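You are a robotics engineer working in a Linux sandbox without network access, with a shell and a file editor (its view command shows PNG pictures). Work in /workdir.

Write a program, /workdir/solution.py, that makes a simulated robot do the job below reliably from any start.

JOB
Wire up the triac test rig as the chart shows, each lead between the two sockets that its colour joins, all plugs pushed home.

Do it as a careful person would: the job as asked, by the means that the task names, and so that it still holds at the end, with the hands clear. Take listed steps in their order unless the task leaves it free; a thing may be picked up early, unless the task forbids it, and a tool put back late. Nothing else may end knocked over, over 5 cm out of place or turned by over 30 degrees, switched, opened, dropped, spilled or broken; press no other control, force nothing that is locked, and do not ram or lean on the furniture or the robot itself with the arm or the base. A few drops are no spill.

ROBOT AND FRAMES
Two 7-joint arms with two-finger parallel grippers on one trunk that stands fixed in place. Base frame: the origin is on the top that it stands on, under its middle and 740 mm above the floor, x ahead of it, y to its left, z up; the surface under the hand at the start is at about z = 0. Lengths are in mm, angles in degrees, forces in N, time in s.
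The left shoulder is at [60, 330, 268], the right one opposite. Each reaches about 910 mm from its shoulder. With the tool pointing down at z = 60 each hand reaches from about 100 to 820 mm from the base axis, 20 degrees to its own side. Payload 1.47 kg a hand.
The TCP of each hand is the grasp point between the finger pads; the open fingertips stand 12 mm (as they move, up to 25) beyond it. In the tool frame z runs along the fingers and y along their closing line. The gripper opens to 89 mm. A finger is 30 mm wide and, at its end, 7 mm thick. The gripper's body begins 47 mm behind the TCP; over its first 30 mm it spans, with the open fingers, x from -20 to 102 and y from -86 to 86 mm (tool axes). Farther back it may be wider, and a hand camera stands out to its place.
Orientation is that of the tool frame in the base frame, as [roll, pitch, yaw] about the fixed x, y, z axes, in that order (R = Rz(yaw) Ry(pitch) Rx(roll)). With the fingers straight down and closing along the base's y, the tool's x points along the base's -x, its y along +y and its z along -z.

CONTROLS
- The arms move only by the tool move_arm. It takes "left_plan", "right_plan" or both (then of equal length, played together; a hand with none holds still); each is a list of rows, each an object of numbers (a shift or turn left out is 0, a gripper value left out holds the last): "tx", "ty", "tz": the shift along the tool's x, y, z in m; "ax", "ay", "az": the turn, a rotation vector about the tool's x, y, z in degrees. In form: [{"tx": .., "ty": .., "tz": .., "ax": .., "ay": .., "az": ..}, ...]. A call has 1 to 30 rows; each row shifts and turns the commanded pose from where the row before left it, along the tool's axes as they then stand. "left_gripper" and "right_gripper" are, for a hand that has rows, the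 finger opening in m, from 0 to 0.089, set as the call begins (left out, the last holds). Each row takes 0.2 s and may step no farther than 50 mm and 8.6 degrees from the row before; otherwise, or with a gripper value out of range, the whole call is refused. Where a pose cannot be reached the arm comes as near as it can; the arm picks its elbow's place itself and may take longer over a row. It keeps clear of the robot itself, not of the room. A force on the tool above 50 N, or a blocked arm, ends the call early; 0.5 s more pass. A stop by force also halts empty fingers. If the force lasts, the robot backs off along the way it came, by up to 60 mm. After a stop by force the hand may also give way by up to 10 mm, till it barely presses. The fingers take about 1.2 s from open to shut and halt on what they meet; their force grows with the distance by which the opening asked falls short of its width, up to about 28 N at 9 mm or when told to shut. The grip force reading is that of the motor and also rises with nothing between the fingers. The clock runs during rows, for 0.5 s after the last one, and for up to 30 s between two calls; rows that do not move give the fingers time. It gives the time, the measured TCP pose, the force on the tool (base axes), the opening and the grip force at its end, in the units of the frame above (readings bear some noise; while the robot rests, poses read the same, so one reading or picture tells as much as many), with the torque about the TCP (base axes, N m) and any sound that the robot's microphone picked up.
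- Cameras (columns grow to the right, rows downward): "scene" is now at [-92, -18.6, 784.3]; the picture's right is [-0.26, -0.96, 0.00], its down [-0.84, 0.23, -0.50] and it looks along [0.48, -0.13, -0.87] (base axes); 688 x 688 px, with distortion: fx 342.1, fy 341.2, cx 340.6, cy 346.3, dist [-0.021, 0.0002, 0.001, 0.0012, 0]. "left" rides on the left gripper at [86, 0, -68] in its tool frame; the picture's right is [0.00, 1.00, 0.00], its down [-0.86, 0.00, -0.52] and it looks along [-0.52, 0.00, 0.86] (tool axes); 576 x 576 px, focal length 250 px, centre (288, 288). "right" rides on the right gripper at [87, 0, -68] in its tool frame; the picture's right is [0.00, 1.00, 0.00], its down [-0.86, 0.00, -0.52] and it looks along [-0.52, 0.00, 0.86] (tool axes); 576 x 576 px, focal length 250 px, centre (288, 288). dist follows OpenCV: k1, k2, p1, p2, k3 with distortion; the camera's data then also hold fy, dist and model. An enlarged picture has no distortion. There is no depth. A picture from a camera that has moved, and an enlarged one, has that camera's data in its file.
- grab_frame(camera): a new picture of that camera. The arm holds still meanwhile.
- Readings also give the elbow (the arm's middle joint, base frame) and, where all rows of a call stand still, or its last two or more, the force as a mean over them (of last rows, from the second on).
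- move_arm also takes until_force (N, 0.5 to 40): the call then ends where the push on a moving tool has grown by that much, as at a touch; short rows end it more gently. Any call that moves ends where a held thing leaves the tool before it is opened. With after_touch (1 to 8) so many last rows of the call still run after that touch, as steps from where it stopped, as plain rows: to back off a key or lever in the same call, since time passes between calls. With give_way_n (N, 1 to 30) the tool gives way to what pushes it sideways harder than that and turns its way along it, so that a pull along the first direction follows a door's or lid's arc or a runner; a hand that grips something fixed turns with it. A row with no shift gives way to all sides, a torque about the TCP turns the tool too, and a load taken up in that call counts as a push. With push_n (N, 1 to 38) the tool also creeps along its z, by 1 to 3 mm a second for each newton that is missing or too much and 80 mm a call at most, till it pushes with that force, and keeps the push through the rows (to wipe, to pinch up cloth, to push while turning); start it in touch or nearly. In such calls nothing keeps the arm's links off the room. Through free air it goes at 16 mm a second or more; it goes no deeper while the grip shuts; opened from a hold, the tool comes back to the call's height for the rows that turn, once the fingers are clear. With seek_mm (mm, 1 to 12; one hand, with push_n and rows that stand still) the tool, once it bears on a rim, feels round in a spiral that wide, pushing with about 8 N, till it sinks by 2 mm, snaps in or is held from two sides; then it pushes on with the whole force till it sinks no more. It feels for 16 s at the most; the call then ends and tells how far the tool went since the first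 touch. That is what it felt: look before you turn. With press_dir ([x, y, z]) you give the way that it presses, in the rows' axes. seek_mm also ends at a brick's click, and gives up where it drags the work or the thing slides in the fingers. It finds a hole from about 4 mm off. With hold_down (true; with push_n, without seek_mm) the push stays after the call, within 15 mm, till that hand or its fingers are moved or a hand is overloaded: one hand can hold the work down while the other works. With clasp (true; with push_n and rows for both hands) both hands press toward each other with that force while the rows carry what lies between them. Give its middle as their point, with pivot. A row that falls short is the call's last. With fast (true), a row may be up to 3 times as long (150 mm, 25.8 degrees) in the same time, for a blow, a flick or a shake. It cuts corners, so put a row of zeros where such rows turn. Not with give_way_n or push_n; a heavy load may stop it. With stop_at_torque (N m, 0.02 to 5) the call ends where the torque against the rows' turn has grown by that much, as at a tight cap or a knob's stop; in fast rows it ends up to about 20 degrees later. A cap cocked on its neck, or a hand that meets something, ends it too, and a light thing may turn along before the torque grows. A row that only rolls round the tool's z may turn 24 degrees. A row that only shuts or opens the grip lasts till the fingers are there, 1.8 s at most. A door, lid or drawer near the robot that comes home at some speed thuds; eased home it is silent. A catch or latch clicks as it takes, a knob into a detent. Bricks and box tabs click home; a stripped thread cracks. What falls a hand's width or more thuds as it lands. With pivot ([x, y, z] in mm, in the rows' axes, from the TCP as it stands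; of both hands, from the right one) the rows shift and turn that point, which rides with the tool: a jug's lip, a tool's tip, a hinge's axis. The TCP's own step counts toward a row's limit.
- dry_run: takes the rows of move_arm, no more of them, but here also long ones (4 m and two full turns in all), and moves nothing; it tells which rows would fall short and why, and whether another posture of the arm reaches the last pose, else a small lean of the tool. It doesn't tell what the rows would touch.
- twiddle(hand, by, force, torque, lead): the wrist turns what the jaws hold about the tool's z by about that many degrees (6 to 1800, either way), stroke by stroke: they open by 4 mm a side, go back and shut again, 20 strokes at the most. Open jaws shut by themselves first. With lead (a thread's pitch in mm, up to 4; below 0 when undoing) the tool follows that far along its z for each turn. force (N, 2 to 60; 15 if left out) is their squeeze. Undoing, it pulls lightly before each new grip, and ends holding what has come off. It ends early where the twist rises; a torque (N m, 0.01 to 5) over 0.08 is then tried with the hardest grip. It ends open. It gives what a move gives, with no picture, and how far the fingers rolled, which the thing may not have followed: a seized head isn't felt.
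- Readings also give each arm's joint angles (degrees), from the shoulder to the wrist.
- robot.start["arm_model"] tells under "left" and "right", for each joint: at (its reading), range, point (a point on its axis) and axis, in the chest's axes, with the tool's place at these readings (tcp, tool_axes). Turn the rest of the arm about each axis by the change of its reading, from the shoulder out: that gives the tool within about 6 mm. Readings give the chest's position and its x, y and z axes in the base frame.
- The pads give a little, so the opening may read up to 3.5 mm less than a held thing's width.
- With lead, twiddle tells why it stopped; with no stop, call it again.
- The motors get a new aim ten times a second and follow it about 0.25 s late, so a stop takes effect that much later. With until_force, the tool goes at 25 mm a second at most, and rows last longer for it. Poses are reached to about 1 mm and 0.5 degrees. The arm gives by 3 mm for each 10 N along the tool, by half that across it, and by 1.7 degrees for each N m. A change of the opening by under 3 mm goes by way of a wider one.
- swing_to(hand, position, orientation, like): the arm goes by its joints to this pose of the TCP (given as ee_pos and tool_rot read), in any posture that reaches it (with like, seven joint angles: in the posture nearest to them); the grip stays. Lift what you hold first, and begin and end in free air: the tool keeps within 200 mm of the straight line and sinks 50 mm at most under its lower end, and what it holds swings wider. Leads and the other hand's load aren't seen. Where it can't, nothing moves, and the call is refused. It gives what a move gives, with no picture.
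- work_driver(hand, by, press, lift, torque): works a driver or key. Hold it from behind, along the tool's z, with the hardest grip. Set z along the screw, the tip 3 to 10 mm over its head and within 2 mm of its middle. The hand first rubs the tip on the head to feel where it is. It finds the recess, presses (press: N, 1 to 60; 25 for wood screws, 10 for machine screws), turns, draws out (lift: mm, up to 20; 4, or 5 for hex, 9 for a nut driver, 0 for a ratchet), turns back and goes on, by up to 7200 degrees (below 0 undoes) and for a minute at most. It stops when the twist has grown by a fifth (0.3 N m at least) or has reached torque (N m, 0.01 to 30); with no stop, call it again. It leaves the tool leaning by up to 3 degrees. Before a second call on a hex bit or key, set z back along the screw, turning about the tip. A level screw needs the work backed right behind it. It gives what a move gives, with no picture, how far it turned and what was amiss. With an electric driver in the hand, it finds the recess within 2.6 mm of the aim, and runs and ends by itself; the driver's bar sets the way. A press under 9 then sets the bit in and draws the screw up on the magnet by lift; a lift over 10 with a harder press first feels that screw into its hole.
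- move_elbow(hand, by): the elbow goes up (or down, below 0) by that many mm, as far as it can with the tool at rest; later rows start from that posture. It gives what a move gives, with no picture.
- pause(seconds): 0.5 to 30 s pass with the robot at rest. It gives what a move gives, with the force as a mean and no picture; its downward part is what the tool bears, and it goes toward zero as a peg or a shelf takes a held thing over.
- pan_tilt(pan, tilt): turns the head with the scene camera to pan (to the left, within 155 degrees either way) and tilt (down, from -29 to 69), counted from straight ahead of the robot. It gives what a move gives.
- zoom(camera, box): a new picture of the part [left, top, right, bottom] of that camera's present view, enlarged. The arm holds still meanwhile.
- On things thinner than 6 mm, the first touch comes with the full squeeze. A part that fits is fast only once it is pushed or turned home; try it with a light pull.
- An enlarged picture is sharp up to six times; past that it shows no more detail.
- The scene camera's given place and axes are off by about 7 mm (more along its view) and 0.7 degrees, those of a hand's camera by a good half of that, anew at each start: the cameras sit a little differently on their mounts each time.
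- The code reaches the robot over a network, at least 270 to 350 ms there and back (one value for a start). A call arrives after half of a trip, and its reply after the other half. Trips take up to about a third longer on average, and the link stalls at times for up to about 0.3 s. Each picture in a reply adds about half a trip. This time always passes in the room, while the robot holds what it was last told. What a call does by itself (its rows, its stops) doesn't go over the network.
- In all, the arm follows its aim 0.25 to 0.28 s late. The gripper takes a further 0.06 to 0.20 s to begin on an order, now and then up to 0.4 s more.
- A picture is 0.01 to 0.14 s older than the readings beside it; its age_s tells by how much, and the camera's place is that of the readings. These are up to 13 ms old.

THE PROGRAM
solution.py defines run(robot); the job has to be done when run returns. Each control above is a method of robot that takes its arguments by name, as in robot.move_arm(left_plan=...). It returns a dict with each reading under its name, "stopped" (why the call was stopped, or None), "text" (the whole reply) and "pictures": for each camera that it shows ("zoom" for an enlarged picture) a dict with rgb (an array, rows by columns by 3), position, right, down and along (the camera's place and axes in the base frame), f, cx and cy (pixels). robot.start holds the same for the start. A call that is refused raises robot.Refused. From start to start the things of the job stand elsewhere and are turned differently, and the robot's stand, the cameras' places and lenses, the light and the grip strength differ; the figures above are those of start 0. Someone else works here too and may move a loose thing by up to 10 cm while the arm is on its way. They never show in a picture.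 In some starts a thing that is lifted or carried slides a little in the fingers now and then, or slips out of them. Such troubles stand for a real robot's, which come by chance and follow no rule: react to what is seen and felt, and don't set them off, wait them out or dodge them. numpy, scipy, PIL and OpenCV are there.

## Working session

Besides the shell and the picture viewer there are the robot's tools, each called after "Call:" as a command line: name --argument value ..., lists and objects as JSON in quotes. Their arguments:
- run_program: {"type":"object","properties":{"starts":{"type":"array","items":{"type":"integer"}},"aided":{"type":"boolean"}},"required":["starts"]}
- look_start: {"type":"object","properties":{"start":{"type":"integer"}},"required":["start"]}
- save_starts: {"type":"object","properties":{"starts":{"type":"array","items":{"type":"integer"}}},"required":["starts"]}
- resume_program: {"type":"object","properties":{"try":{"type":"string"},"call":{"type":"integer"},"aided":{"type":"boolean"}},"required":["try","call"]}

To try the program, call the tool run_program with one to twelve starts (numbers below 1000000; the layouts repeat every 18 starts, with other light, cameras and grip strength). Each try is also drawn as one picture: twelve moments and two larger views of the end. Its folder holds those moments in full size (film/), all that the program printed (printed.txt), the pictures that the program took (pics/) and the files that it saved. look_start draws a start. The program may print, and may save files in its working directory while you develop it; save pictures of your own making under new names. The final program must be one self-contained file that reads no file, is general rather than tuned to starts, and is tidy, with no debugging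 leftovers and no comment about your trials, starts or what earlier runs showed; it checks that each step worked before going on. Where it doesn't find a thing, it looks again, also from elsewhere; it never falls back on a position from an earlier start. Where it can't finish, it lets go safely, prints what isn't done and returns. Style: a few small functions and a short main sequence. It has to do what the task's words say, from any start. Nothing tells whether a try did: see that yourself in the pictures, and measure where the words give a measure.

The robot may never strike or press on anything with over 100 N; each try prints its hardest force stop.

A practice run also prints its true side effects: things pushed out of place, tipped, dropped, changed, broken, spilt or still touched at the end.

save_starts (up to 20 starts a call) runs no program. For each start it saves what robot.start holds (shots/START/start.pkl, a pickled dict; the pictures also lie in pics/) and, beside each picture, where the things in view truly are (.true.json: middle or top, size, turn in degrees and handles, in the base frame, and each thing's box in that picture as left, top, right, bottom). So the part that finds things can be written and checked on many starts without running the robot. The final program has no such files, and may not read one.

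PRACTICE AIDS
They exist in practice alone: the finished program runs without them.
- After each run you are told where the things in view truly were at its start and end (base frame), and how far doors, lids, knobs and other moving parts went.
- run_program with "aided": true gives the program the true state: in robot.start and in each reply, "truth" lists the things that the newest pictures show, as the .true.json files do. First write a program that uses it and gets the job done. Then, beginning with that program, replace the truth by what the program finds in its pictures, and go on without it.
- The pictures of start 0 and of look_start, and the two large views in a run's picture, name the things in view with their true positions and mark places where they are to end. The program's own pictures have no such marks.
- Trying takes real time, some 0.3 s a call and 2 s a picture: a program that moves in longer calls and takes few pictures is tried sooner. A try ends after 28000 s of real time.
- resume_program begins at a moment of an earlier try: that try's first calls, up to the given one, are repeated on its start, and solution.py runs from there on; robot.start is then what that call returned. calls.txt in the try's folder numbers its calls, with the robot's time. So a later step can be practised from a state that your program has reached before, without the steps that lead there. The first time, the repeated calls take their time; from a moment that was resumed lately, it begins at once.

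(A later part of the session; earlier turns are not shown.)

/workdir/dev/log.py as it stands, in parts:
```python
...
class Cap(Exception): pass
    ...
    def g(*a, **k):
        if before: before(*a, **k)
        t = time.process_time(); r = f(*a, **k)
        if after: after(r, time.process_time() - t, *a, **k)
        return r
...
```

```bash
cd /workdir; cat src/e_plug.py src/f_look.py src/g_pick.py
```

```text
# ---------------------------------------------------------------- plugs

# A plug's pose: the middle of its body, x along the pin, y and z square to its sides.
SHOULDER_X = 14.0
# Body, relief and the start of the cable as rounded boxes: middle, half sizes, rounding.
PLUG_PARTS = [(0.3 * X, np.array([11.5, 4, 4]), 2.0), (-14 * X, 1.5 * X, 3.1), (-19 * X, 2 * X, 2.3),
              (-24 * X, 3 * X, 1.7)]
CROSS = 28 * np.array([X, -X, Y, -Y])
PITCH = 1.5
Fit = namedtuple("Fit", "pose spread cost")


def plug_pose(at, heading, dip=0):
    return Pose(np.array(at, float), turn(Z, heading) @ turn(Y, dip))


def plug_template(heading):
    """Weights that answer to a plug's body with its cable behind it and nothing in front or beside it."""
    along, across = np.moveaxis((sheet(np.zeros(3), X, Y, (33, 33), PITCH) @ turn(Z, heading))[..., :2], -1, 0)
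    across = np.abs(across)
    zones = [(1.0, (np.abs(along) < 13) & (across < 5)),
             (0.25, (np.abs(along + 21) < 6) & (across < 2.2)),
             (-0.4, (np.abs(along) < 14) & (np.abs(across - 12) < 2.5)),
             (-0.4, (np.abs(along - 22) < 4) & (across < 6)),
             (-0.3, (np.abs(along + 24) < 4) & (np.abs(across - 8) < 2.5))]
    return sum(weight * zone / zone.sum() for weight, zone in zones).astype(np.float32)


TEMPLATES = {heading: plug_template(heading) for heading in range(-180, 180, 12)}


def plug_spots(view, colour, plane, half, within=180, least=0.72):
    """Poses in the xy plane of a frame, turned from its x by within at most, where the view may show a plug."""
    points = sheet(plane.at, *plane.axes.T[:2], (half, half), PITCH)
    image = view.like(colour, points).astype(np.float32)
    headings = [heading for heading in TEMPLATES if abs(heading) <= within]
    scores = np.array([cv2.filter2D(image, -1, TEMPLATES[h], borderType=cv2.BORDER_CONSTANT) for h in headings])
    best = scores.max(0)
    peaks = np.argwhere((best > least) & (best == ndimage.maximum_filter(best, 11)))
    peaks = sorted(peaks.tolist(), key=lambda peak: -best[tuple(peak)])[:8]
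    return [Pose(points[r, c], plane.axes @ turn(Z, headings[scores[:, r, c].argmax()])) for r, c in peaks]


def outside(plug, origin, rays):
    """How far each ray passes from the plug; below zero it hits it."""
    d = rays @ plug.axes
    j, k = [1, 2, 0], [2, 0, 1]
    width = np.hypot(d[:, j], d[:, k]) + 1e-9
    nearest = 1e3
    for middle, half, rounding in PLUG_PARTS:
        o = (origin - plug.at) @ plug.axes - middle
        miss = np.abs(o[j] * d[:, k] - o[k] * d[:, j]) - half[j] * np.abs(d[:, k]) - half[k] * np.abs(d[:, j])
        nearest = np.minimum(nearest, (miss / width).max(1) - rounding)
    return nearest


class Outline:
    """What some views show of one colour round a place, to be matched by a plug's outline."""

    def __init__(self, views, colour, plug, margin=8):
        self.sights, self.areas = [], []
        for view in views:
            ray = unit(plug.at - view.at)
            side = unit(np.cross(ray, view.axes[:, 1]))
            points = sheet(plug.at, side, np.cross(ray, side), (36, 36), 0.8)
            rays = unit(points - view.at)
            gap = outside(plug, view.at, rays.reshape(-1, 3)).reshape(points.shape[:2])
            hidden = np.max([view.like(other, points) for other in HUES if other != colour], 0) > 0.5
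            used = view.sees(points) & (gap < margin) & ~(hidden & (plug.axes[2, 0] > -0.7))
            self.sights.append((view.at, rays[used], view.like(colour, points)[used]))
            self.areas.append(0.85 * (gap < 0).sum())

    def fit(self, plug, free, soft=0.4):
        """Adjust what free names: x, y and z of the place, and the plug's roll, dip and heading."""
        chosen = np.array([name in free for name in "xyzrdh"] + [soft < 1])

        def posed(values):
            p = np.zeros(7)
            p[chosen] = values
            return Pose(plug.at + p[:3], plug.axes @ spin(np.radians(p[3:6] * [8, 3, 3]))), 0.5 + p[6] / 3

        def misses(values):
            pose, spread = posed(values)
            return np.concatenate([expit((spread - outside(pose, origin, rays)) / soft) - seen
                                   for origin, rays, seen in self.sights] + [[(spread - 0.5) * 3]])

        result = least_squares(misses, np.zeros(chosen.sum()), max_nfev=12, ftol=2e-3)
        return Fit(*posed(result.x), 2 * result.cost)

    def match(self, fit):
        """For each view: the colour's share inside the outline less its share just outside."""
        shares = []
        for (origin, rays, seen), area in zip(self.sights, self.areas):
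            gap = outside(fit.pose, origin, rays) - fit.spread
            inner, rim = gap < -0.7, (gap > 1) & (gap < 4)
            shares.append(seen[inner].sum() / max(inner.sum(), area, 1) - seen[rim].sum() / max(rim.sum(), 1))
        return shares


def rough_plug(views, colour, plug, depths, free):
    """A plug's pose, roughly, from where the first view shows it and how far along that ray the second one puts it."""
    ray = unit(plug.at - views[0].at)
    inner = sheet(plug.at, *plug.axes.T[:2], (13, 5), 2.0)
    depth = max(depths, key=lambda depth: views[1].like(colour, inner + depth * ray).mean() - abs(depth) / 500)
    plug = shifted(plug, depth * ray)
    return Outline(views, colour, plug).fit(plug, free, 1.0).pose


def looks_wired(views, colour, plug):
    """Whether a thin cable of the plug's colour leaves its tail."""
    tail = sheet(plug.at - 25 * plug.axes[:, 0], *plug.axes.T[:2], (5, 8), 1.0)
    return any(view.like(colour, tail).max(1).mean() > 0.4 for view in views)


# ---------------------------------------------------------------- looking for plugs that lie about

Lying = namedtuple("Lying", "pose views crowding")
SIGHT = 190.0


def stations(cell):
    """Places to look at that together cover the table within reach."""
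    x, y, _ = cell.rig.at
    side = max(cell.wall + 130, y - 260)
    places = [(280, side), (480, side), (180, cell.wall + 150), (x - 160, y), (260, y + 250), (260, 240),
              (460, y + 260), (x, y), (480, 240), (140, 100), (x + 150, y), (330, 380)]
    return [np.array([*place, 0.0]) for place in places]


def note_floor(cell, views):
    """Keep where the views show bare table."""
    seen = np.any([view.sees(FLOOR) for view in views], 0)
    cell.covered[seen] = np.all([view.like("table", FLOOR) < 0.4 for view in views], 0)[seen]


def bareness(view, plug):
    """How much bare table the view shows round what may be a plug."""
    return view.like("table", sheet(plug.at, *plug.axes.T[:2], (30, 24), 3)).mean()


def glance(cell, spot):
    """Look down at a place with the nearer hand and note what may be plugs there. Gives the arm and its view."""
    for arm in cell.arms[::1 if spot[1] > min(cell.rig.at[1] - 30, -200) else -1]:
        with suppress(Setback):
            arm.other.rest()
            arm.reach(looking(spot, 330))
            view = arm.snap(spot, SIGHT)
            note_floor(cell, [view])
            for colour in filter(cell.empty, COLOURS):
                spots = plug_spots(view, colour, plug_pose([*spot[:2], 6], 0), SIGHT + 60)
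                hints = [(bareness(view, plug) * looks_wired([view], colour, plug), plug) for plug in spots]
                hints += [hint for hint in cell.hints[colour] if not view.sees(hint[1].at + CROSS).all()]
                cell.hints[colour] = sorted(hints, key=lambda hint: -hint[0])
            return arm, view
    raise Setback("no hand can look there")


def settle(cell, colour, views, plug):
    """The lying plug that fits the views near a pose, taken as flat unless it clearly is not; or None."""
    outline = Outline(views, colour, plug)
    fit = outline.fit(plug, "xyzdh")
    at, axes = fit.pose
    flat = outline.fit(plug_pose([*at[:2], 6 + PANEL * (at[2] > PANEL - 10)], heading_of(axes[:, 0])), "xyh")
    fit = flat if flat.cost < fit.cost + 7 * len(views) else fit
    at, axes = fit.pose
    if min(outline.match(fit)) < 0.72 or gaps(at, cell.obstacles()) < 0 or not looks_wired(views, colour, fit.pose):
        return None
    beside = sheet(at, *axes.T[:2], (14, 18), 1.0)[:, np.r_[:8, 29:36]]
    crowding = np.mean(np.min([np.max([view.like(c, beside) for c in COLOURS], 0) for view in views], 0))
    return Lying(fit.pose, views, crowding)


def inspect(cell, colour, spot):
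    """The loose plugs of a colour near a place, measured from two sides, the freest first."""
    arm, first = glance(cell, spot)
    hints = [plug for _, plug in cell.hints[colour] if first.sees(plug.at + CROSS).all()]
    if not hints:
        return []
    at, axes = min(hints, key=lambda plug: length(plug.at - spot))
    away = -np.sign(axes[:, 1] @ (at - cell.rig.at))
    arm.reach(orbited(shifted(arm.pose, (at - spot) * [1, 1, 0]), at, axis, angle * away)
              for axis in axes.T[:2] for angle in (22, -22, 14, -14))
    views = [first, arm.snap(at, SIGHT - 40)]
    note_floor(cell, views)
    plugs = []
    for hint in hints:
        if views[1].sees(hint.at + CROSS).all():
            plug = settle(cell, colour, views, rough_plug(views, colour, hint, range(0, -95, -3), "xyzh"))
            if plug and all(length(plug.pose.at - other.pose.at) > 9 for other in plugs):
                plugs.append(plug)
    return sorted(plugs, key=lambda plug: plug.crowding)


def search(cell, colour):
    """The loose plugs of a colour, find by find: from where they were last seen, then from everywhere."""
    tried = []
    while True:
        likely = [plug.at * [1, 1, 0] for merit, plug in cell.hints[colour] if merit > 0.3]
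        doubtful = [plug.at * [1, 1, 0] for _, plug in cell.hints[colour]]
        places = [at for at in likely + stations(cell) + doubtful if all(length(at - old) > 70 for old in tried)]
        if not places:
            return
        tried.append(places[0])
        with suppress(Setback):
            yield inspect(cell, colour, places[0])


# ---------------------------------------------------------------- picking a lead up

Pick = namedtuple("Pick", "plug hold opening posture")
LUMP = 18.0
CLEAR, HIGH_UP = 365.0, 480.0  # heights of one plug at which the other clears the table, and all that stands on it


def steep_hold(lean, flip, skew, lift):
    """The tool's pose in a lying plug's frame, leaning toward the cable, with the pads lift above the plug's bed."""
    axes = turn(Z, skew) @ turn(Y, -lean) @ turn(Z, 180 + flip) @ DOWN
    tips = np.array([0, 0, lift - 6 + 15 * abs(np.sin(np.radians(lean)))])
    return Pose(tips - 25.5 * axes[:, 2], axes)


def lumps_but(cell, plug):
    """A function that tells how far points are from what covers the table, leaving out cables and this plug."""
    covered = cell.covered & (gaps(FLOOR, [Box(plug.at * [1, 1, 0], plug.axes, np.array([22, 10, 30]))]) > 0)
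    lumps = cv2.morphologyEx(covered.astype(np.uint8), cv2.MORPH_OPEN, disc(5))
    distances = cv2.distanceTransform(1 - lumps, cv2.DIST_L2, 5) * CELL
    return lambda points: ndimage.map_coordinates(distances, ((FLOOR[0, 0] - points)[:, :2] / CELL).T, order=1)


def hand_room(tool, opening, boxes, lumps=None):
    """The hand's least gap to boxes and lumps."""
    balls = hand_balls(opening)
    at = tool.at + balls[:, :3] @ tool.axes.T
    room = gaps(at, boxes)
    if lumps:
        room = np.minimum(room, np.hypot(lumps(at), np.maximum(at[:, 2] - LUMP, 0)))
    return (room - balls[:, 3]).min()


def approach(grasp):
    return [shifted(backed(grasp, 90), 70 * Z), backed(grasp, 90), grasp]


def hoisting(tool):
    """Straight up till the lead hangs free, then higher and toward the middle."""
    inward = (MEETING - tool.at) * [0.3, 0.3, 0]
    return [raised(tool, max(CLEAR + 20, tool.at[2])), raised(shifted(tool, inward), HIGH_UP + 20)]


def plan_pick(cell, arm, plugs):
    """The first way for this arm to take one of the plugs and hoist the lead, or None."""
    boxes, lumps = cell.obstacles(), [lumps_but(cell, plug.pose) for plug in plugs]
    for skew, lean, k, flip in product((0, 20, -20, 35, -35), (0, 25, -20, 45, 58), range(len(plugs)), (0, 180)):
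        hold = steep_hold(lean, flip, skew, 4.5 if plugs[k].crowding > 0.02 else 2.0)
        grasp, opening = compose(plugs[k].pose, hold), OPEN + 0.4 * abs(skew)
        if hand_room(grasp, opening, boxes, lumps[k]) > 0:
            for q in arm.entries(approach(grasp) + hoisting(grasp), opening):
                return Pick(plugs[k], hold, opening, q)
    return None


def take(cell, arm, colour, pick):
    """Check from close by that the plug still lies there, and grip it."""
    arm.grip(pick.opening)
    arm.swing([pick.posture])
    arm.move(backed(compose(pick.plug.pose, pick.hold), 90))
    plug = settle(cell, colour, pick.plug.views + [arm.snap(pick.plug.pose.at, 50)], pick.plug.pose)
    if not plug:
        raise Setback("the plug is no longer where it was seen")
    grasp = compose(plug.pose, pick.hold)
    arm.move(backed(grasp, 22))
    if not arm.move(grasp, until_force=5):
        arm.move(backed(arm.pose, 1.5))
    if length(arm.pose.at - grasp.at) > 7:
        raise Setback("the fingers met something on their way to the plug")
    arm.grip(0)
    if not arm.holds():
        raise Setback("the fingers closed on nothing")
    arm.hold, arm.ready = pick.hold, False


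def pick_up(cell, colour):
    """Find the lead and take it by one of its plugs."""
    for plugs in filter(None, search(cell, colour)):
        for arm in cell.arms[::1 if plugs[0].pose.at[1] > -200 else -1]:
            arm.other.rest()
            pick = plan_pick(cell, arm, plugs)
            if pick:
                return take(cell, arm, colour, pick)
    raise Setback("no plug is to be seen that a hand can take")
```

```bash
cd /workdir; cat src/h_catch.py src/i_main.py dev/log.py dev/sum.sh dev/h.py dev/v.py dev/build.sh
```

```text
# ---------------------------------------------------------------- passing the lead from hand to hand

# A plug that lies on the table cannot be held so that it can be plugged in; one that hangs from the other hand can.
UPRIGHT_AXES = turn(Y, -53) @ turn(Z, 180) @ DOWN
UPRIGHT = Pose(np.array([11.0, 0, 4]) - UPRIGHT_AXES @ [15, 0, 25.5], UPRIGHT_AXES)
WIDE = 36.0
MEETING = np.array([400.0, -15, 180])  # where the lead's free plug is to hang


def on_own_side(arm, spot, out, up, lean=0):
    """The held plug's pose, out from a spot toward the arm's side and up, pointing that way; the tool leans out."""
    dip = np.degrees(np.arcsin(arm.hold.axes[0, 2])) + lean
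    return plug_pose(spot + turn(Z, arm.outward) @ [out, 0, up], arm.outward, dip)


def hanger(arm):
    """The held plug's pose in which the other plug hangs at the meeting place."""
    at, axes = on_own_side(arm, MEETING, 58, 294, 6)
    return Pose(at + 52 * axes[2, 0] * Z, axes)


def free_end(arm):
    """Where the other plug of the lead hangs."""
    at, axes = arm.plug
    return at - 58 * unit(axes[:, 0] * [1, 1, 0]) - (294 + 52 * axes[2, 0]) * Z


def hang(arm):
    """Hoist the lead, slowly while it may be caught somewhere, and bring it to the meeting place."""
    if (np.abs(free_end(arm) - MEETING) < [60, 60, 12]).all():
        return
    arm.other.rest()
    clear, high = hoisting(arm.pose)
    if not arm.move(clear, until_force=20):
        raise Setback("the lead is caught")
    arm.move(high)
    arm.reach(arm.carrying(*[orbited(hanger(arm), MEETING, Z, angle) for angle in (0, 30, -30)]))


def facing(spot, heading, back):
    """The tool's pose, some way back from holding a plug that hangs at a spot."""
    return backed(compose(plug_pose(spot, heading, 90), UPRIGHT), back)


def look_from(cell, arm, spot, headings, back, half):
    for heading in headings:
        goal = facing(spot, arm.outward + heading, back)
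        if cell.make_room({arm: [goal]}, WIDE):
            arm.move(goal)
            return arm.snap(spot, half)
    raise Setback("the hand cannot get round the hanging plug")


def fit_hanging(views, colour, plug, rolls=(0,)):
    """The fit of a hanging plug near a pose, and how well it matches each view."""
    outline = Outline(views, colour, plug, 5)
    fits = [outline.fit(Pose(plug.at, plug.axes @ turn(X, roll)), "xyzrdh") for roll in rolls]
    fit = min(fits, key=lambda fit: fit.cost)
    return fit.pose, outline.match(fit)


def see_hanging(cell, arm, colour):
    """The pose of the hanging plug, and the three views that tell it."""
    spot = free_end(arm.other)
    arm.reach([facing(spot, arm.outward, 160)])
    views = [arm.snap(spot, 115)]
    hints = plug_spots(views[0], colour, plug_pose(spot, arm.outward, 90), 110, 60, 0.5)[:4]
    if not hints:
        raise Setback("no plug is seen hanging")
    views.append(look_from(cell, arm, hints[0].at, (32, 22, 14), 130, 85))
    plugs = [rough_plug(views, colour, hint, range(-90, 90, 3), "xyzdh") for hint in hints]
    plug = max(plugs, key=lambda plug: min(Outline(views, colour, plug).match(Fit(plug, 0, 0))))
    views.append(look_from(cell, arm, plug.at, (-32, -22, -14), 90, 50))
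    return fit_hanging(views, colour, plug, (0, 30, -30))[0], views


def awkwardness(arm, plug):
    """How ill a side of the hanging plug suits the hand: by the way it faces, and by the cable's nearness."""
    cable = Box(plug.at - plug.axes[:, 0] * [10, 10, 0] + 150 * Z, np.eye(3), np.array([2, 2, 90]))
    room = hand_room(compose(plug, UPRIGHT), WIDE, [cable])
    toward = plug.axes[:, 2] @ turn(Z, arm.outward) @ X
    return 3 * max(14 - room, 0) + 20 * (1 - toward) if room > -2 and toward > 0.3 else np.inf


def closing_in(arm, plug):
    grasp = compose(plug, UPRIGHT)
    return [facing(plug.at, arm.outward, 100), backed(grasp, 80), grasp]


def swung(holder, pose, angle):
    """Where a pose gets to when the hand that holds the hanging lead turns by an angle."""
    return orbited(pose, (holder.plug.at + free_end(holder)) / 2, Z, angle)


def plan_catch(cell, arm, plug):
    """By how much the other hand has to turn the hanging plug, and the side to take it by then."""
    holder, choices = arm.other, []
    for angle, roll in product(range(-150, 151, 30), range(0, 360, 90)):
        side = swung(holder, Pose(plug.at, plug.axes @ turn(X, roll)), angle)
        choices.append((awkwardness(arm, side) + (20 + abs(angle) / 10) * bool(angle) + cell.whim(), angle, side))
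    for cost, angle, side in sorted(choices, key=lambda choice: choice[0]):
        turning = [swung(holder, holder.pose, angle * part) for part in (0.5, 1, 1)]
        if cost < np.inf and cell.make_room({holder: turning, arm: closing_in(arm, side)}, WIDE):
            return angle, side
    raise Setback("the plug hangs turned out of the hand's reach")


def turn_hanging(arm, angle):
    """Stand back while the other hand turns the lead."""
    holder = arm.other
    arm.move(facing(free_end(holder), arm.outward, 160))
    holder.move(*[swung(holder, holder.pose, angle * part) for part in (0.5, 1)])


def close_on(arm, colour, plug):
    """With the fingers round the plug: see how it hangs between them now, and grip it."""
    view = arm.snap(plug.at, 30)
    view.on_hand = False
    outline = Outline([view], colour, plug, 6)
    fit = outline.fit(plug, "xyz")
    along, across, back = (fit.pose.at - plug.at) @ plug.axes
    if outline.match(fit)[0] < 0.6 or max(abs(along), abs(across)) > 7 or abs(back) > 12:
        raise Setback("the plug is not between the fingers")
    arm.move(shifted(arm.pose, plug.axes @ [along, across, 0]))
    arm.grip(0)
    if not arm.holds() or not 10.5 < arm.read("opening") < 13:
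        raise Setback("the plug does not sit square in the fingers")
    arm.hold, arm.ready = shifted(UPRIGHT, -back * Z), True


def catch(cell, arm, colour):
    """Take the plug that hangs from the other hand, square on two of its sides."""
    hang(arm.other)
    arm.grip(WIDE)
    for _ in range(3):
        plug, views = see_hanging(cell, arm, colour)
        angle, plug = plan_catch(cell, arm, plug)
        if angle:
            turn_hanging(arm, angle)
            continue
        arm.move(*closing_in(arm, plug)[:2])
        plug, shares = fit_hanging(views + [arm.snap(plug.at, 45)], colour, plug)
        if sorted(shares)[1] > 0.7 and shares[-1] > 0.6:
            grasp = compose(plug, UPRIGHT)
            arm.move(backed(grasp, 25), grasp, step=20)
            return close_on(arm, colour, plug)
    raise Setback("the plug is not seen to hang still within reach")


def let_go(cell, arms, opening):
    cell.play({arm: [{}] for arm in arms}, **{f"{arm.side}_gripper": opening / 1000 for arm in arms})
    for arm in arms:
        arm.hold, arm.ready = None, False


def hand_over(cell, arm):
    """With both plugs held: let this arm's plug down while the other goes up, and leave it hanging."""
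    other = arm.other
    for out, lean in product((0, 25), (30, 16, 45)):
        down = [on_own_side(arm, MEETING, aside + out, up, lean) for aside, up in ((130, 150), (70, 65 + out))]
        ways = {arm: arm.carrying(*down), other: other.carrying(on_own_side(other, MEETING, 70, 130, 15), hanger(other))}
        if cell.make_room(ways):
            cell.move(ways, step=25)
            let_go(cell, [arm], WIDE)
            return arm.move(backed(arm.pose, 90), step=20)
    raise Setback("the hands find no way to change places")


# ---------------------------------------------------------------- plugging in

SLANTS = (10, 0, 20, -10, 30, -20)
NARROW = 24.0


def in_socket(cell, number, heading):
    return compose(cell.rig, plug_pose(SOCKETS[number] + SHOULDER_X * Z, heading, 90))


def leaving(tool):
    return [backed(tool, 40), shifted(backed(tool, 90), 80 * Z)]


def seats(cell, arm, number):
    """The poses of a plug in a socket that leave the arm's hand room, the straightest first."""
    plugs = [in_socket(cell, number, (90 + slant) * -arm.mirror[1]) for slant in SLANTS]
    return [plug for plug in plugs if hand_room(*arm.carrying(plug), NARROW, cell.obstacles()) > 0.5][:3]


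def lowering(cell, seat, bow):
    """A plug's way to just over its socket. Its tail leans to the back at first, so that the slack falls there."""
    back, left, _ = cell.rig.axes.T
    return [shifted(orbited(seat, seat.at, left, bow * part), up * Z + 10 * part * back)
            for part, up in ((1, 160), (1, 115), (0.3, 60), (0, 26))]


def go_over_sockets(cell, colour):
    """Bring both plugs over their sockets; gives each tool's pose with its plug home."""
    choices = [seats(cell, arm, number) for arm, number in zip(cell.arms, cell.wiring[colour])]
    for bow, *pair in product((50, 30, 0), *choices):
        ways = {arm: arm.carrying(*lowering(cell, seat, bow), seat) for arm, seat in zip(cell.arms, pair)}
        if cell.make_room({arm: way + leaving(way[-1]) for arm, way in ways.items()}, NARROW):
            cell.move({arm: way[:-1] for arm, way in ways.items()}, step=25)
            return [way[-1] for way in ways.values()]
    raise Setback("the hands find no way to the sockets")


def push_home(cell, arm, home):
    """Lower the pin into the socket, feeling round if it meets the rim, and push; tells whether it snapped home."""
    down = (-Z @ home.axes).tolist()
    arm.move(shifted(home, 21 * Z))
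    arm.move(shifted(home, -2 * Z), step=4, until_force=3)
    heard = cell.reply["text"]
    if arm.pose.at[2] - home.at[2] > 12:
        arm.play([{}] * 2, push_n=9, seek_mm=7, press_dir=down)
        heard += cell.reply["text"]
    for _ in range(3):
        if not arm.holds() or arm.pose.at[2] - home.at[2] > 12:
            return False
        arm.play([{}] * 8, push_n=22, give_way_n=2, press_dir=down)
        heard += cell.reply["text"]
        if "snap" in heard:
            return True
    return False


def draw_out(arm):
    arm.move(shifted(arm.pose, 26 * Z), step=4, give_way_n=2, until_force=30)


def plug_in(cell, colour):
    """Push both plugs home; the hands let go only when both are."""
    homes = go_over_sockets(cell, colour)
    for arm, home in zip(cell.arms, homes):
        if not push_home(cell, arm, home):
            arm.ready = False
            for hand in cell.arms:
                draw_out(hand)
            cell.move({hand: [shifted(hand.pose, 90 * Z)] for hand in cell.arms})
            raise Setback("a plug does not go home")
    cell.plugged.update({number: arm.plug for arm, number in zip(cell.arms, cell.wiring[colour])})
    let_go(cell, cell.arms, NARROW)
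    cell.move({arm: leaving(arm.pose) for arm in cell.arms}, step=20, until_force=6)
    for arm in cell.arms:
        arm.rest()


# ---------------------------------------------------------------- the job

def survey(cell):
    """Learn where the wall, the rig, the chart and the leads are, and adjust the hands' cameras."""
    first = cell.robot.start["pictures"]["right"]
    cell.wall = find_wall(View(first)) + 10
    cell.call("move_arm", left_plan=[{}], right_plan=[{}], left_gripper=OPEN / 1000, right_gripper=OPEN / 1000)
    cell.left.rest()
    cell.right.rest()
    find_rig_and_chart(cell)
    adjust_camera(cell, cell.left)
    for spot in stations(cell)[3:6]:
        glance(cell, spot)
    adjust_camera(cell, cell.right)
    cell.wall = find_wall(View(first, cell.right.camera_fix)) + 4
    glance(cell, stations(cell)[0])


def advance(cell, colour):
    """Take the step that is next for a lead, going by how its ends are held."""
    holding = [arm for arm in cell.arms if arm.hold]
    unready = [arm for arm in holding if not arm.ready]
    if not holding:
        pick_up(cell, colour)
    elif len(holding) == 1:
        catch(cell, holding[0].other, colour)
    elif unready:
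        hand_over(cell, unready[0])
    else:
        plug_in(cell, colour)


def recover(cell):
    """After a setback: note what the hands still hold, and take an empty hand back."""
    for arm in cell.arms:
        if not (arm.hold and arm.holds()):
            with suppress(Setback):
                let_go(cell, [arm], WIDE if arm.other.hold else OPEN)
                if arm.pose.at[2] < 280:
                    arm.move(*leaving(arm.pose), step=20)


def wire_lead(cell, colour):
    cell.setbacks = 0
    while cell.empty(colour) and cell.setbacks < 6:
        try:
            advance(cell, colour)
        except Setback as why:
            print(f"{colour} lead: {why}")
            cell.setbacks += 1
            recover(cell)


def lead_order(cell):
    """From the back right to the front left, since each lead's slack is laid to the back."""
    return sorted(cell.wiring, key=lambda colour: SOCKETS[cell.wiring[colour]].sum(0) @ [-10, 1, 0])


def run(robot):
    cell = Cell(robot)
    try:
        survey(cell)
        for colour in lead_order(cell):
            wire_lead(cell, colour)
            if cell.empty(colour):
                break
    except Setback as why:
        print(f"Giving up: {why}")
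    undone = [colour for colour in COLOURS if not cell.wiring or cell.empty(colour)]
    print(f"Not done: the {', '.join(undone)} lead." if undone else "All leads are plugged in.")


# ======== dev logging
import pickle, time, traceback, sys, io
np.set_printoptions(precision=1, suppress=True, linewidth=170)
_LOG = []; _N = [0]; _CELL = [None]
def log(*a):
    c = _CELL[0]
    line = '[%d %.0f] ' % (_N[0], c.reply['time_s'] if c else 0) + ' '.join(str(x) for x in a)
    with open('log.txt', 'a') as f: f.write(line + '\n')
_init = Cell.__init__
def _i(self, robot): _init(self, robot); _CELL[0] = self
Cell.__init__ = _i
_call = Cell.call
CAP = 1250
class Cap(Exception): pass
def _c(self, name, **kw):
    if self.reply['time_s'] > CAP: raise Cap('time cap')
    try: r = _call(self, name, **kw)
    except Setback as e:
        log('REFUSED', name, str(e)[:200]); raise
    finally: _N[0] += 1
    extra = [l for l in r['text'].split('\n') if 'heard' in l or 'first touch' in l or 'short' in l]
    if r['stopped'] or extra: log('   ', name, {k: v for k, v in kw.items() if 'plan' not in k and k not in ('press_dir','like','orientation')}, str(r['stopped'])[11:80], [e[:230].replace('the left tool went since the first ','') for e in extra])
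    return r
Cell.call = _c
def _state(name):
    c = _CELL[0]
    d = {k: getattr(c, k) for k in ('wall', 'wiring', 'plugged')}
    d['rig'], d['chart'], d['covered'] = tuple(c.rig), tuple(c.chart), np.packbits(c.covered)
    d['arms'] = {a.side: (a.camera_fix, a.white) for a in (c.left, c.right)}
    d['reply'] = {k: v for k, v in c.reply.items() if k not in ('pictures', 'arm_model')}
    pickle.dump(d, open('state_%04d_%s.pkl' % (_N[0], name), 'wb'))
_snap = Arm.snap
def _s(self, spot, half):
    v = _snap(self, spot, half); v.tag = '%04d' % _N[0]
    cv2.imwrite('v%s.png' % v.tag, v.picture['rgb'][..., ::-1])
    pickle.dump(({k: x for k, x in v.picture.items() if k != 'rgb'}, self.camera_fix, self.white, spot, _CELL[0].reply.get('truth')), open('v%s.pkl' % v.tag, 'wb'))
    return v
Arm.snap = _s
def _truth(colour, at):
    best = None
    for t in _CELL[0].reply.get('truth') or []:
        if t['name'] == colour + ' plug' and length(np.array(t['centre']) - at) < 15: best = t
    return best
def _wrap(name, before=None, after=None):
    f = globals()[name]
    def g(*a, **k):
        if before: before(*a, **k)
        t = time.process_time(); r = f(*a, **k)
        if after: after(r, time.process_time() - t, *a, **k)
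        return r
    globals()[name] = g
def _ps(p): return None if p is None else '%s h%.0f' % (p.at.round(), np.degrees(np.arctan2(*(p.axes[:, 0] if abs(p.axes[2, 0]) < .7 else p.axes[:, 2])[1::-1])) % 360)
def _err(colour, p):
    t = _truth(colour, p.at)
    return 'no truth' if t is None else 'err %s tilt %.0f/%s yaw %.0f/%.0f' % ((p.at + 4 * p.axes[:, 0] - t['centre']) @ p.axes, np.degrees(np.arccos(-p.axes[2, 0])), t['tilt'], heading_of(p.axes[:, 1]) % 90, t['yaw'] % 90)
def _settled(r, dt, cell, colour, views, p):
    if r is None: return log('  settle none', colour, _ps(p), [v.tag for v in views])
    log('  plug', colour, _ps(r.pose), 'crowd %.2f' % r.crowding, [v.tag for v in views], _err(colour, r.pose))
AIDED = lambda: 'truth' in _CELL[0].reply
def _inhand(arm, colour, tag):
    if AIDED(): arm.snap(arm.plug.at, 45)
    log('  INHAND', tag, arm.side, _err(colour, arm.plug), 'open', arm.read('opening'), arm.read('gripper_force'))
def _head(c, tag):
    v = c.head_view(c.rig.at + 30 * Z, 220); cv2.imwrite('h%04d_%s.png' % (_N[0], tag), v.picture['rgb'][..., ::-1])
_wrap('settle', after=_settled)
_wrap('survey', after=lambda r, dt, c: (log('survey rig', c.rig.at, 'wall', c.wall, 'chart', c.chart.at, c.left.camera_fix, c.right.camera_fix, {k: [(round(float(h[0]), 2), *h[1].at[:2].round().tolist()) for h in v] for k, v in c.hints.items()}), _state('survey')))
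_wrap('wire_lead', before=lambda c, colour: log('LEAD', colour, sorted(c.plugged)))
_wrap('glance', before=lambda c, spot: log('  glance', spot))
_wrap('plan_pick', after=lambda p, dt, c, arm, plugs: log('  PICK %.1fs' % dt, arm.side, p and (_ps(p.plug.pose), 'toolz', p.hold.axes[:, 2].round(2).tolist(), 'q', p.posture.round())))
_wrap('take', after=lambda r, dt, c, arm, *a: log('  gripped', arm.read('opening'), arm.read('gripper_force'), 'F', arm.read('wrist_force')))
_wrap('fit_hanging', after=lambda r, dt, views, colour, *a: log('  hanging %.1fs' % dt, _ps(r[0]), np.round(r[1], 2).tolist(), [v.tag for v in views], _err(colour, r[0])))
_wrap('catch', before=lambda c, arm, colour: log(' CATCH', arm.side), after=lambda r, dt, c, arm, colour: _inhand(arm, colour, 'caught back %.1f' % (UPRIGHT.at - arm.hold.at)[2]))
_wrap('plan_catch', after=lambda r, dt, c, arm, plug: log('  plan %.1fs' % dt, r[0], _ps(r[1]), 'awk %.0f' % awkwardness(arm, r[1])))
_wrap('hand_over', before=lambda c, arm: log(' HANDOVER', arm.side))
_COL = [None]
_wrap('plug_in', before=lambda c, colour: (log(' PLUGIN'), _COL.__setitem__(0, colour), _head(c, 'pre')), after=lambda r, dt, c, colour: _head(c, colour))
_BOW = [0]
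_wrap('lowering', before=lambda c, s, b: _BOW.__setitem__(0, b))
_wrap('go_over_sockets', after=lambda r, dt, c, colour: (log('  over %.1fs' % dt, 'bow', _BOW[0], [_ps(a.plug) for a in c.arms]), _head(c, 'over')))
_mr = Cell.make_room
def _m(c, ways, opening=OPEN):
    q0 = [(a.joints, a.pose.at) for a in c.arms]; r = _mr(c, ways, opening)
    for a, (q, at) in zip(c.arms, q0):
        if length(a.joints - q) > 3: log('   swivel', a.side, (a.joints - q).round(), a.pose.at - at)
    return r
Cell.make_room = _m
_play = Arm.play; _HOME = [None]
def _pl(self, rows, **o):
    if o.get('push_n') and _HOME[0]: log('    before', self.pose.at - _HOME[0].at)
    return _play(self, rows, **o)
Arm.play = _pl
_wrap('push_home', before=lambda c, arm, home: (_HOME.__setitem__(0, home), _inhand(arm, _COL[0], 'over')), after=lambda r, dt, c, arm, home: log('  PUSH', r, arm.pose.at - home.at, 'F', arm.read('wrist_force'), 'open', arm.read('opening')))
_print = print
def print(*a): log('PRINT', *a); (_print(*a) if a[0].startswith(('Not', 'All', 'Giv')) else None)
_run = run
def run(robot):
    try: _run(robot)
    except Exception:
        log('CAP' if sys.exc_info()[0] is Cap else traceback.format_exc()[-1500:]); _print(traceback.format_exc()[-40:])
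#!/bin/bash
# sum.sh run [starts]: setbacks and odd sounds
r=$1; shift; for d in $(ls -d /workdir/runs/${r}_start* | sort -V); do k=${d##*start}; if [ $# -gt 0 ] && [[ ! " $* " =~ " $k " ]]; then continue; fi; echo "== $k"; grep -E "LEAD|PRINT|pop|thud|PUSH False|Error|CAP|'until_force': (6|20)|REFUSED" $d/log.txt | sed -E "s/ +/ /g; s/move_arm //; s/the force on the tool changed by as much as was a.*\[/[/; s/PRINT [a-z]+ lead: //; s/LEAD ([a-z]+) .*/\U\1/; s/REFUSED swing_to.*/refused/; s/^\[([0-9]+) [0-9]+\]/\1/" | cut -c1-110 | awk '{n=$1; $1=""; if ($0==p) c++; else {if (c) printf " x%d", c+1; c=0; printf "%s%s%s", (NR>1?"; ":""), n, $0}; p=$0} END {if (c) printf " x%d", c+1; print ""}'; done
# h.py run cols size start:callno ... (head pictures; callno 'e' = last)
import sys,cv2,numpy as np,glob,os
run=sys.argv[1]; cols=int(sys.argv[2]); size=int(sys.argv[3]); ims=[]
if os.path.exists('/tmp/a.png'): os.remove('/tmp/a.png')
for t in sys.argv[4:]:
    k,t=t.split(':'); fs=sorted(glob.glob(f'/workdir/runs/{run}_start{k}/h[0-9]*.png'))
    sel=[fs[-1]] if t=='e' else [f for f in fs if t in f.split('/')[-1]] if not t.isdigit() else [next((f for f in fs if int(f.split('/')[-1][1:5])>=int(t)),fs[-1])]
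    for f in sel:
        im=cv2.imread(f); n=im.shape[0]; im=cv2.resize(im[n//8:-n//8,n//8:-n//8],(size,size),interpolation=cv2.INTER_AREA); im=cv2.convertScaleAbs(im,alpha=1.3); cv2.putText(im,k+':'+f.split('/')[-1][1:-4],(4,18),0,.6,(0,0,255),2); ims.append(im)
while len(ims)%cols: ims.append(ims[0]*0)
cv2.imwrite('/tmp/a.png',np.vstack([np.hstack(ims[i:i+cols]) for i in range(0,len(ims),cols)]))
import sys,cv2,numpy as np,glob,os
run=sys.argv[1]; cols=int(sys.argv[2]); size=int(sys.argv[3]); ims=[]
if os.path.exists('/tmp/a.png'): os.remove('/tmp/a.png')
for t in sys.argv[4:]:
    r=run
    if ':' in t: r,t=t.split(':'); r=run.split('_')[0]+'_start'+r
    fs=sorted(glob.glob(f'/workdir/runs/{r}/v[0-9]*.png')); f=next((f for f in fs if int(f[-8:-4])>=int(t)),fs[-1])
    im=cv2.resize(cv2.imread(f),(size,size),interpolation=cv2.INTER_AREA); cv2.putText(im,r.split('t')[-1]+':'+str(int(f[-8:-4])),(4,18),0,.6,(0,0,255),2); ims.append(im)
while len(ims)%cols: ims.append(ims[0]*0)
cv2.imwrite('/tmp/a.png',np.vstack([np.hstack(ims[i:i+cols]) for i in range(0,len(ims),cols)]))
#!/bin/bash
# build.sh [extra dev files]
cd /workdir && cat src/*.py "$@" > solution.py && python -c "import ast;ast.parse(open('solution.py').read())" && wc -l solution.py
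```

```bash
cd /workdir; dev/sum.sh 018; ls runs/018_start3 | head -30; ls runs/018_start3/film
```

```text
== 0
45 YELLOW; 119 PUSH False [ 1.9 -4.8 14.3] F [2.5 1.4 5.9] open 11.9; 120 {'give_way_n': 2, 'until_force': 30} ['heard: pop']; 122 a plug does not go home; 165 RED; 241 {'until_force': 6} row 4 (right hand): []; 244 PURPLE; 299 no plug is to be seen that a hand can take x4; 526 CAP
== 1
41 YELLOW; 58 refused; 70 the plug hangs turned out of the hand's reach x4; 186 RED; 263 {'until_force': 6} row 3 (right hand): []; 266 PURPLE; 346 BLACK; 438 the plug hangs turned out of the hand's reach x6; 500 PRINT Not done: the green, blue, black lead.
== 2
41 YELLOW; 68 the plug hangs turned out of the hand's reach; 145 RED; 235 {'until_force': 6} row 4 (right hand): []; 237 swing_to {'hand': 'right', 'position': [361.79190244399024, -265.91543516863265, 689.3029872186452]} ['hea; 238 PURPLE; 314 {'until_force': 6} row 3 (left hand): []; 317 BLACK; 387 the hand cannot get round the hanging plug x6; 428 PRINT Not done: the green, blue, black lead.
== 3
41 YELLOW; 123 RED; 200 {'until_force': 6} row 3 (right hand): []; 203 PURPLE; 283 BLACK; 314 the plug hangs turned out of the hand's reach x6; 381 PRINT Not done: the green, blue, black lead.
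== 4
41 YELLOW; 121 RED; 193 PUSH False [ -2.1 -21.4 10.7] F [-1.2 0.2 21.1] open 11.8; 196 a plug does not go home; 238 PURPLE; 317 BLACK; 401 GREEN; 478 PUSH False [ 0.6 -3.7 1.6] F [ 0. -0.1 20.3] open 11.9; 481 {} ['heard: pop']; 481 a plug does not go home; 534 {'until_force': 6} row 3 (right hand): []; 536 swing_to {'hand': 'right', 'position': [361.79190244399024, -265.91543516863265, 689.3029872186452]} ['hea; 537 BLUE; 613 PUSH False [ 0.5 -1.2 3.9] F [ 0.1 0.3 20. ] open 11.9; 614 {'give_way_n': 2, 'until_force': 30} ['heard: pop']; 615 CAP
== 5
41 YELLOW; 121 RED; 204 {'until_force': 6} row 4 (right hand): []; 207 PURPLE; 285 {'until_force': 6} row 3 (left hand): []; 288 BLACK; 356 PUSH False [ 1.6 6.4 16. ] F [-5.8 1.2 10.3] open 12.1; 359 a plug does not go home; 390 PUSH False [ 1.9 7.3 16.2] F [-4.9 0.3 9.2] open 11.9; 393 a plug does not go home; 406 the plug hangs turned out of the hand's reach x4; 444 PRINT Not done: the green, blue, black lead.
== 7
41 YELLOW; 122 RED; 203 PURPLE; 275 PUSH False [-0.2 0.4 11. ] F [-1. 0.7 22.8] open 11.9; 278 {} ['heard: pop']; 278 a plug does not go home; 320 BLACK; 398 {'until_force': 6} row 2 (right hand): []; 401 GREEN; 482 PUSH False [0.7 4. 1. ] F [-1.2 -0.5 20.6] open 12.2; 483 {'give_way_n': 2, 'until_force': 30} ['heard: pop']; 485 a plug does not go home; 537 PUSH False [0.3 4.6 0.4] F [-2.3 0.2 21.7] open 12.3; 538 {'give_way_n': 2, 'until_force': 30} ['heard: pop']; 540 a plug does not go home; 580 PUSH False [-0.1 0.7 0.7] F [-1.1 0.6 20.5] open 12.0; 581 {'give_way_n': 2, 'until_force': 30} ['heard: pop']; 583 a plug does not go home; 630 CAP
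== 9
4 refused x8; 49 YELLOW; 129 RED; 146 refused x6; 169 the plug is not between the fingers x3; 236 the plug does not sit square in the fingers; 276 the plug is not seen to hang still within reach; 298 the hands find no way to change places; 298 PRINT Not done: the red, green, blue, purple, black lead.
== 14
41 YELLOW; 122 RED; 211 {'until_force': 6} row 3 (right hand): []; 214 PURPLE; 296 BLACK; 324 the plug hangs turned out of the hand's reach x6; 386 PRINT Not done: the green, blue, black lead.
== 15
38 YELLOW; 120 RED; 209 {'until_force': 6} row 3 (right hand): []; 211 swing_to {'hand': 'right', 'position': [361.79190244399024, -265.91543516863265, 689.3029872186452]} ['hea; 212 PURPLE; 311 {'until_force': 6} row 3 (left hand): []; 314 BLACK; 395 GREEN; 478 BLUE; 540 the hands find no way to the sockets x6; 545 PRINT Not done: the blue lead.
calls.txt
film
film.png
h0102_pre.png
h0107_over.png
h0123_yellow.png
h0184_pre.png
h0186_over.png
h0203_red.png
h0264_pre.png
h0266_over.png
h0283_purple.png
log.txt
pics
printed.txt
solution.py
state_0041_survey.pkl
v0007.pkl
v0007.png
v0010.pkl
v0010.png
v0013.pkl
v0013.png
v0016.pkl
v0016.png
v0019.pkl
v0019.png
v0022.pkl
v0022.png
v0025.pkl
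00_0s.png
01_25s.png
02_65s.png
03_95s.png
04_144s.png
05_184s.png
06_248s.png
07_322s.png
08_398s.png
09_494s.png
10_665s.png
11_779s.png
```

```bash
cd /workdir; python dev/h.py 018 5 380 0:e 1:e 2:e 3:e 4:e 5:e 7:e 9:e 14:e 15:e
```

```text
(no output)
```

View /tmp/a.png

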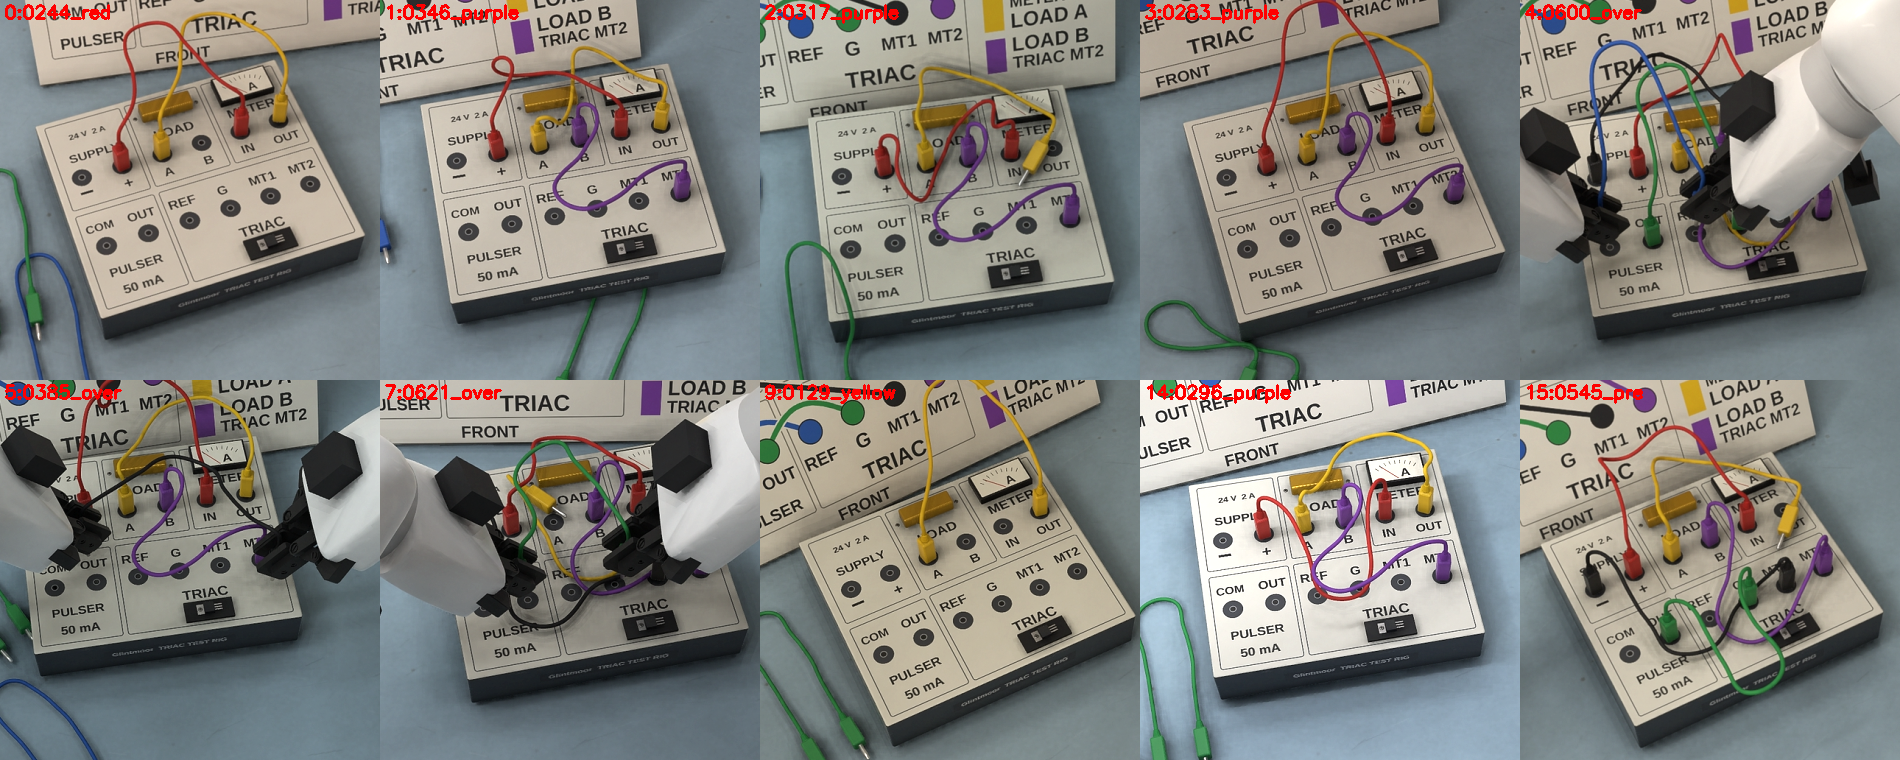

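```bash
cd /workdir; ls runs/018_start2/pics | wc -l; ls runs/018_start2/pics | sed -n 1,200p | grep png | tr '\n' ' '; sed -n 222,240p runs/018_start2/calls.txt | cut -c1-200; grep -A22 "^\[21[0-9] .*PLUGIN" runs/018_start2/log.txt | cut -c1-220
```

```text
224
000_left.png 000_right.png 000_scene.png 005_zoom.png 008_zoom.png 012_zoom.png 016_zoom.png 019_zoom.png 023_zoom.png 027_zoom.png 031_zoom.png 036_zoom.png 040_zoom.png 043_zoom.png 047_zoom.png 051_zoom.png 055_zoom.png 059_zoom.png 065_zoom.png 078_zoom.png 081_zoom.png 085_zoom.png 092_zoom.png 095_zoom.png 099_zoom.png 105_zoom.png 108_zoom.png 112_zoom.png 115_zoom.png 118_zoom.png 123_zoom.png 131_zoom.png 134_zoom.png 138_zoom.png 141_zoom.png 144_zoom.png 149_zoom.png 150_zoom.png 153_zoom.png 155_zoom.png 162_zoom.png 174_zoom.png 177_zoom.png 180_zoom.png 186_zoom.png 197_zoom.png 200_zoom.png 204_zoom.png 209_zoom.png 212_zoom.png 215_zoom.png 219_zoom.png 222_zoom.png 226_zoom.png 235_zoom.png 238_zoom.png 241_zoom.png 244_zoom.png 247_zoom.png 252_zoom.png 253_zoom.png 256_zoom.png 258_zoom.png 265_zoom.png 274_zoom.png 278_zoom.png 281_zoom.png 286_zoom.png 297_zoom.png 300_zoom.png 303_zoom.png 306_zoom.png 310_zoom.png 314_zoom.png 321_zoom.png 324_zoom.png 327_zoom.png 331_zoom.png 334_zoom.png 338_zoom.png 339_zoom.png 341_zoom.png 343_zoom.png 350_zoom.png 358_zoom.png 361_zoom.png 364_zoom.png 370_zoom.png 381_zoom.png 384_zoom.png 387_zoom.png 392_zoom.png 396_zoom.png 399_zoom.png 403_zoom.png 406_zoom.png 410_zoom.png 417_zoom.png 420_zoom.png 423_zoom.png 222 452.1 s move_arm
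223 452.4 s zoom
224 453.9 s move_arm
225 455.5 s move_arm
226 463.1 s move_arm
227 465.5 s move_arm
228 466.6 s move_arm
229 466.9 s zoom
230 468.4 s move_arm
231 470.1 s move_arm
232 473.3 s move_arm
233 475.7 s move_arm
234 477.6 s move_arm
235 480.2 s move_arm
236 485.6 s swing_to
237 488.7 s swing_to
238 489.0 s zoom
239 492.3 s swing_to
240 493.4 s move_arm
[217 442]  PLUGIN
[219 446]    swivel right [ 11.  -0. -11.   0.   1.   1.  -0.] [-0.4  0.4  0.1]
[220 450]   over 0.5s bow 50 ['[397. -32.  87.] h99', '[ 397. -148.   88.] h259']
[223 452]   INHAND over left err [ 0.7  0.1 -3.1] tilt 0/2 yaw 9/9 open 11.8 27.6
[225 456]     move_arm {'until_force': 3} row 4 (left hand): the force on the tool changed by as much as was as []
[225 456]     before [ 0.3  0.4 15.6]
[226 463]     move_arm {'push_n': 9, 'seek_mm': 7} row 2 (left hand): it sank and bears again, or is held from two sides ['touch: [0.1, -2.9, -10.0]']
[226 463]     before [ 0.5 -2.8  5.3]
[227 466]     move_arm {'push_n': 22, 'give_way_n': 2}  ['heard: snap']
[227 466]   PUSH True [ 1.  -2.9 -0.2] F [-1.9  1.1 21. ] open 11.8
[229 467]   INHAND over right err [ 1.8 -0.4 -3.1] tilt 0/1 yaw 79/79 open 11.8 28.0
[231 470]     move_arm {'until_force': 3} row 4 (right hand): the force on the tool changed by as much as was a []
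[231 470]     before [ 0.2  0.2 13.9]
[232 473]     move_arm {'push_n': 9, 'seek_mm': 7} row 2 (right hand): it sank and bears again, or is held from two side ['the right tool went since the first touch: [0.6, 0.4, -8.7]']
[232 473]     before [1.4 0.9 3.9]
[233 476]     move_arm {'push_n': 22, 'give_way_n': 2}  ['heard: snap']
[233 476]   PUSH True [ 1.2  0.9 -1.1] F [-1.3 -0.2 19.4] open 11.8
[235 480]     move_arm {'until_force': 6} row 4 (right hand): the force on the tool changed by as much as was a []
[237 489]     swing_to {'hand': 'right', 'position': [361.79190244399024, -265.91543516863265, 689.3029872186452]}  ['heard: pop']
[238 489] LEAD purple [1, 2, 4, 5]
[238 489]   glance [ 265.5 -457.6    0. ]
[244 499]   plug purple [ 266. -458.    6.] h169 crowd 0.00 ['0241', '0244'] no truth
[244 499]   plug purple [ 274. -421.    6.] h169 crowd 0.00 ['0241', '0244'] no truth
```

```bash
cd /workdir; python - <<'E'
import cv2,glob,numpy as np
ims=[]
for k in (2,15,3):
    fs=sorted(glob.glob(f'runs/018_start{k}/h*_over.png')); g=sorted(glob.glob(f'runs/018_start{k}/h*_yellow.png'))
    for f in (g[0],fs[1],glob.glob(f'runs/018_start{k}/h*_red.png')[0]):
        im=cv2.imread(f); n=im.shape[0]; ims.append(cv2.convertScaleAbs(cv2.resize(im[n//10:-n//4,n//8:-n//8],(600,520)),alpha=1.6))
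cv2.imwrite('/tmp/a.png',np.vstack([np.hstack(ims[i:i+3]) for i in (0,3,6)]))
E
```

```text
(no output)
```

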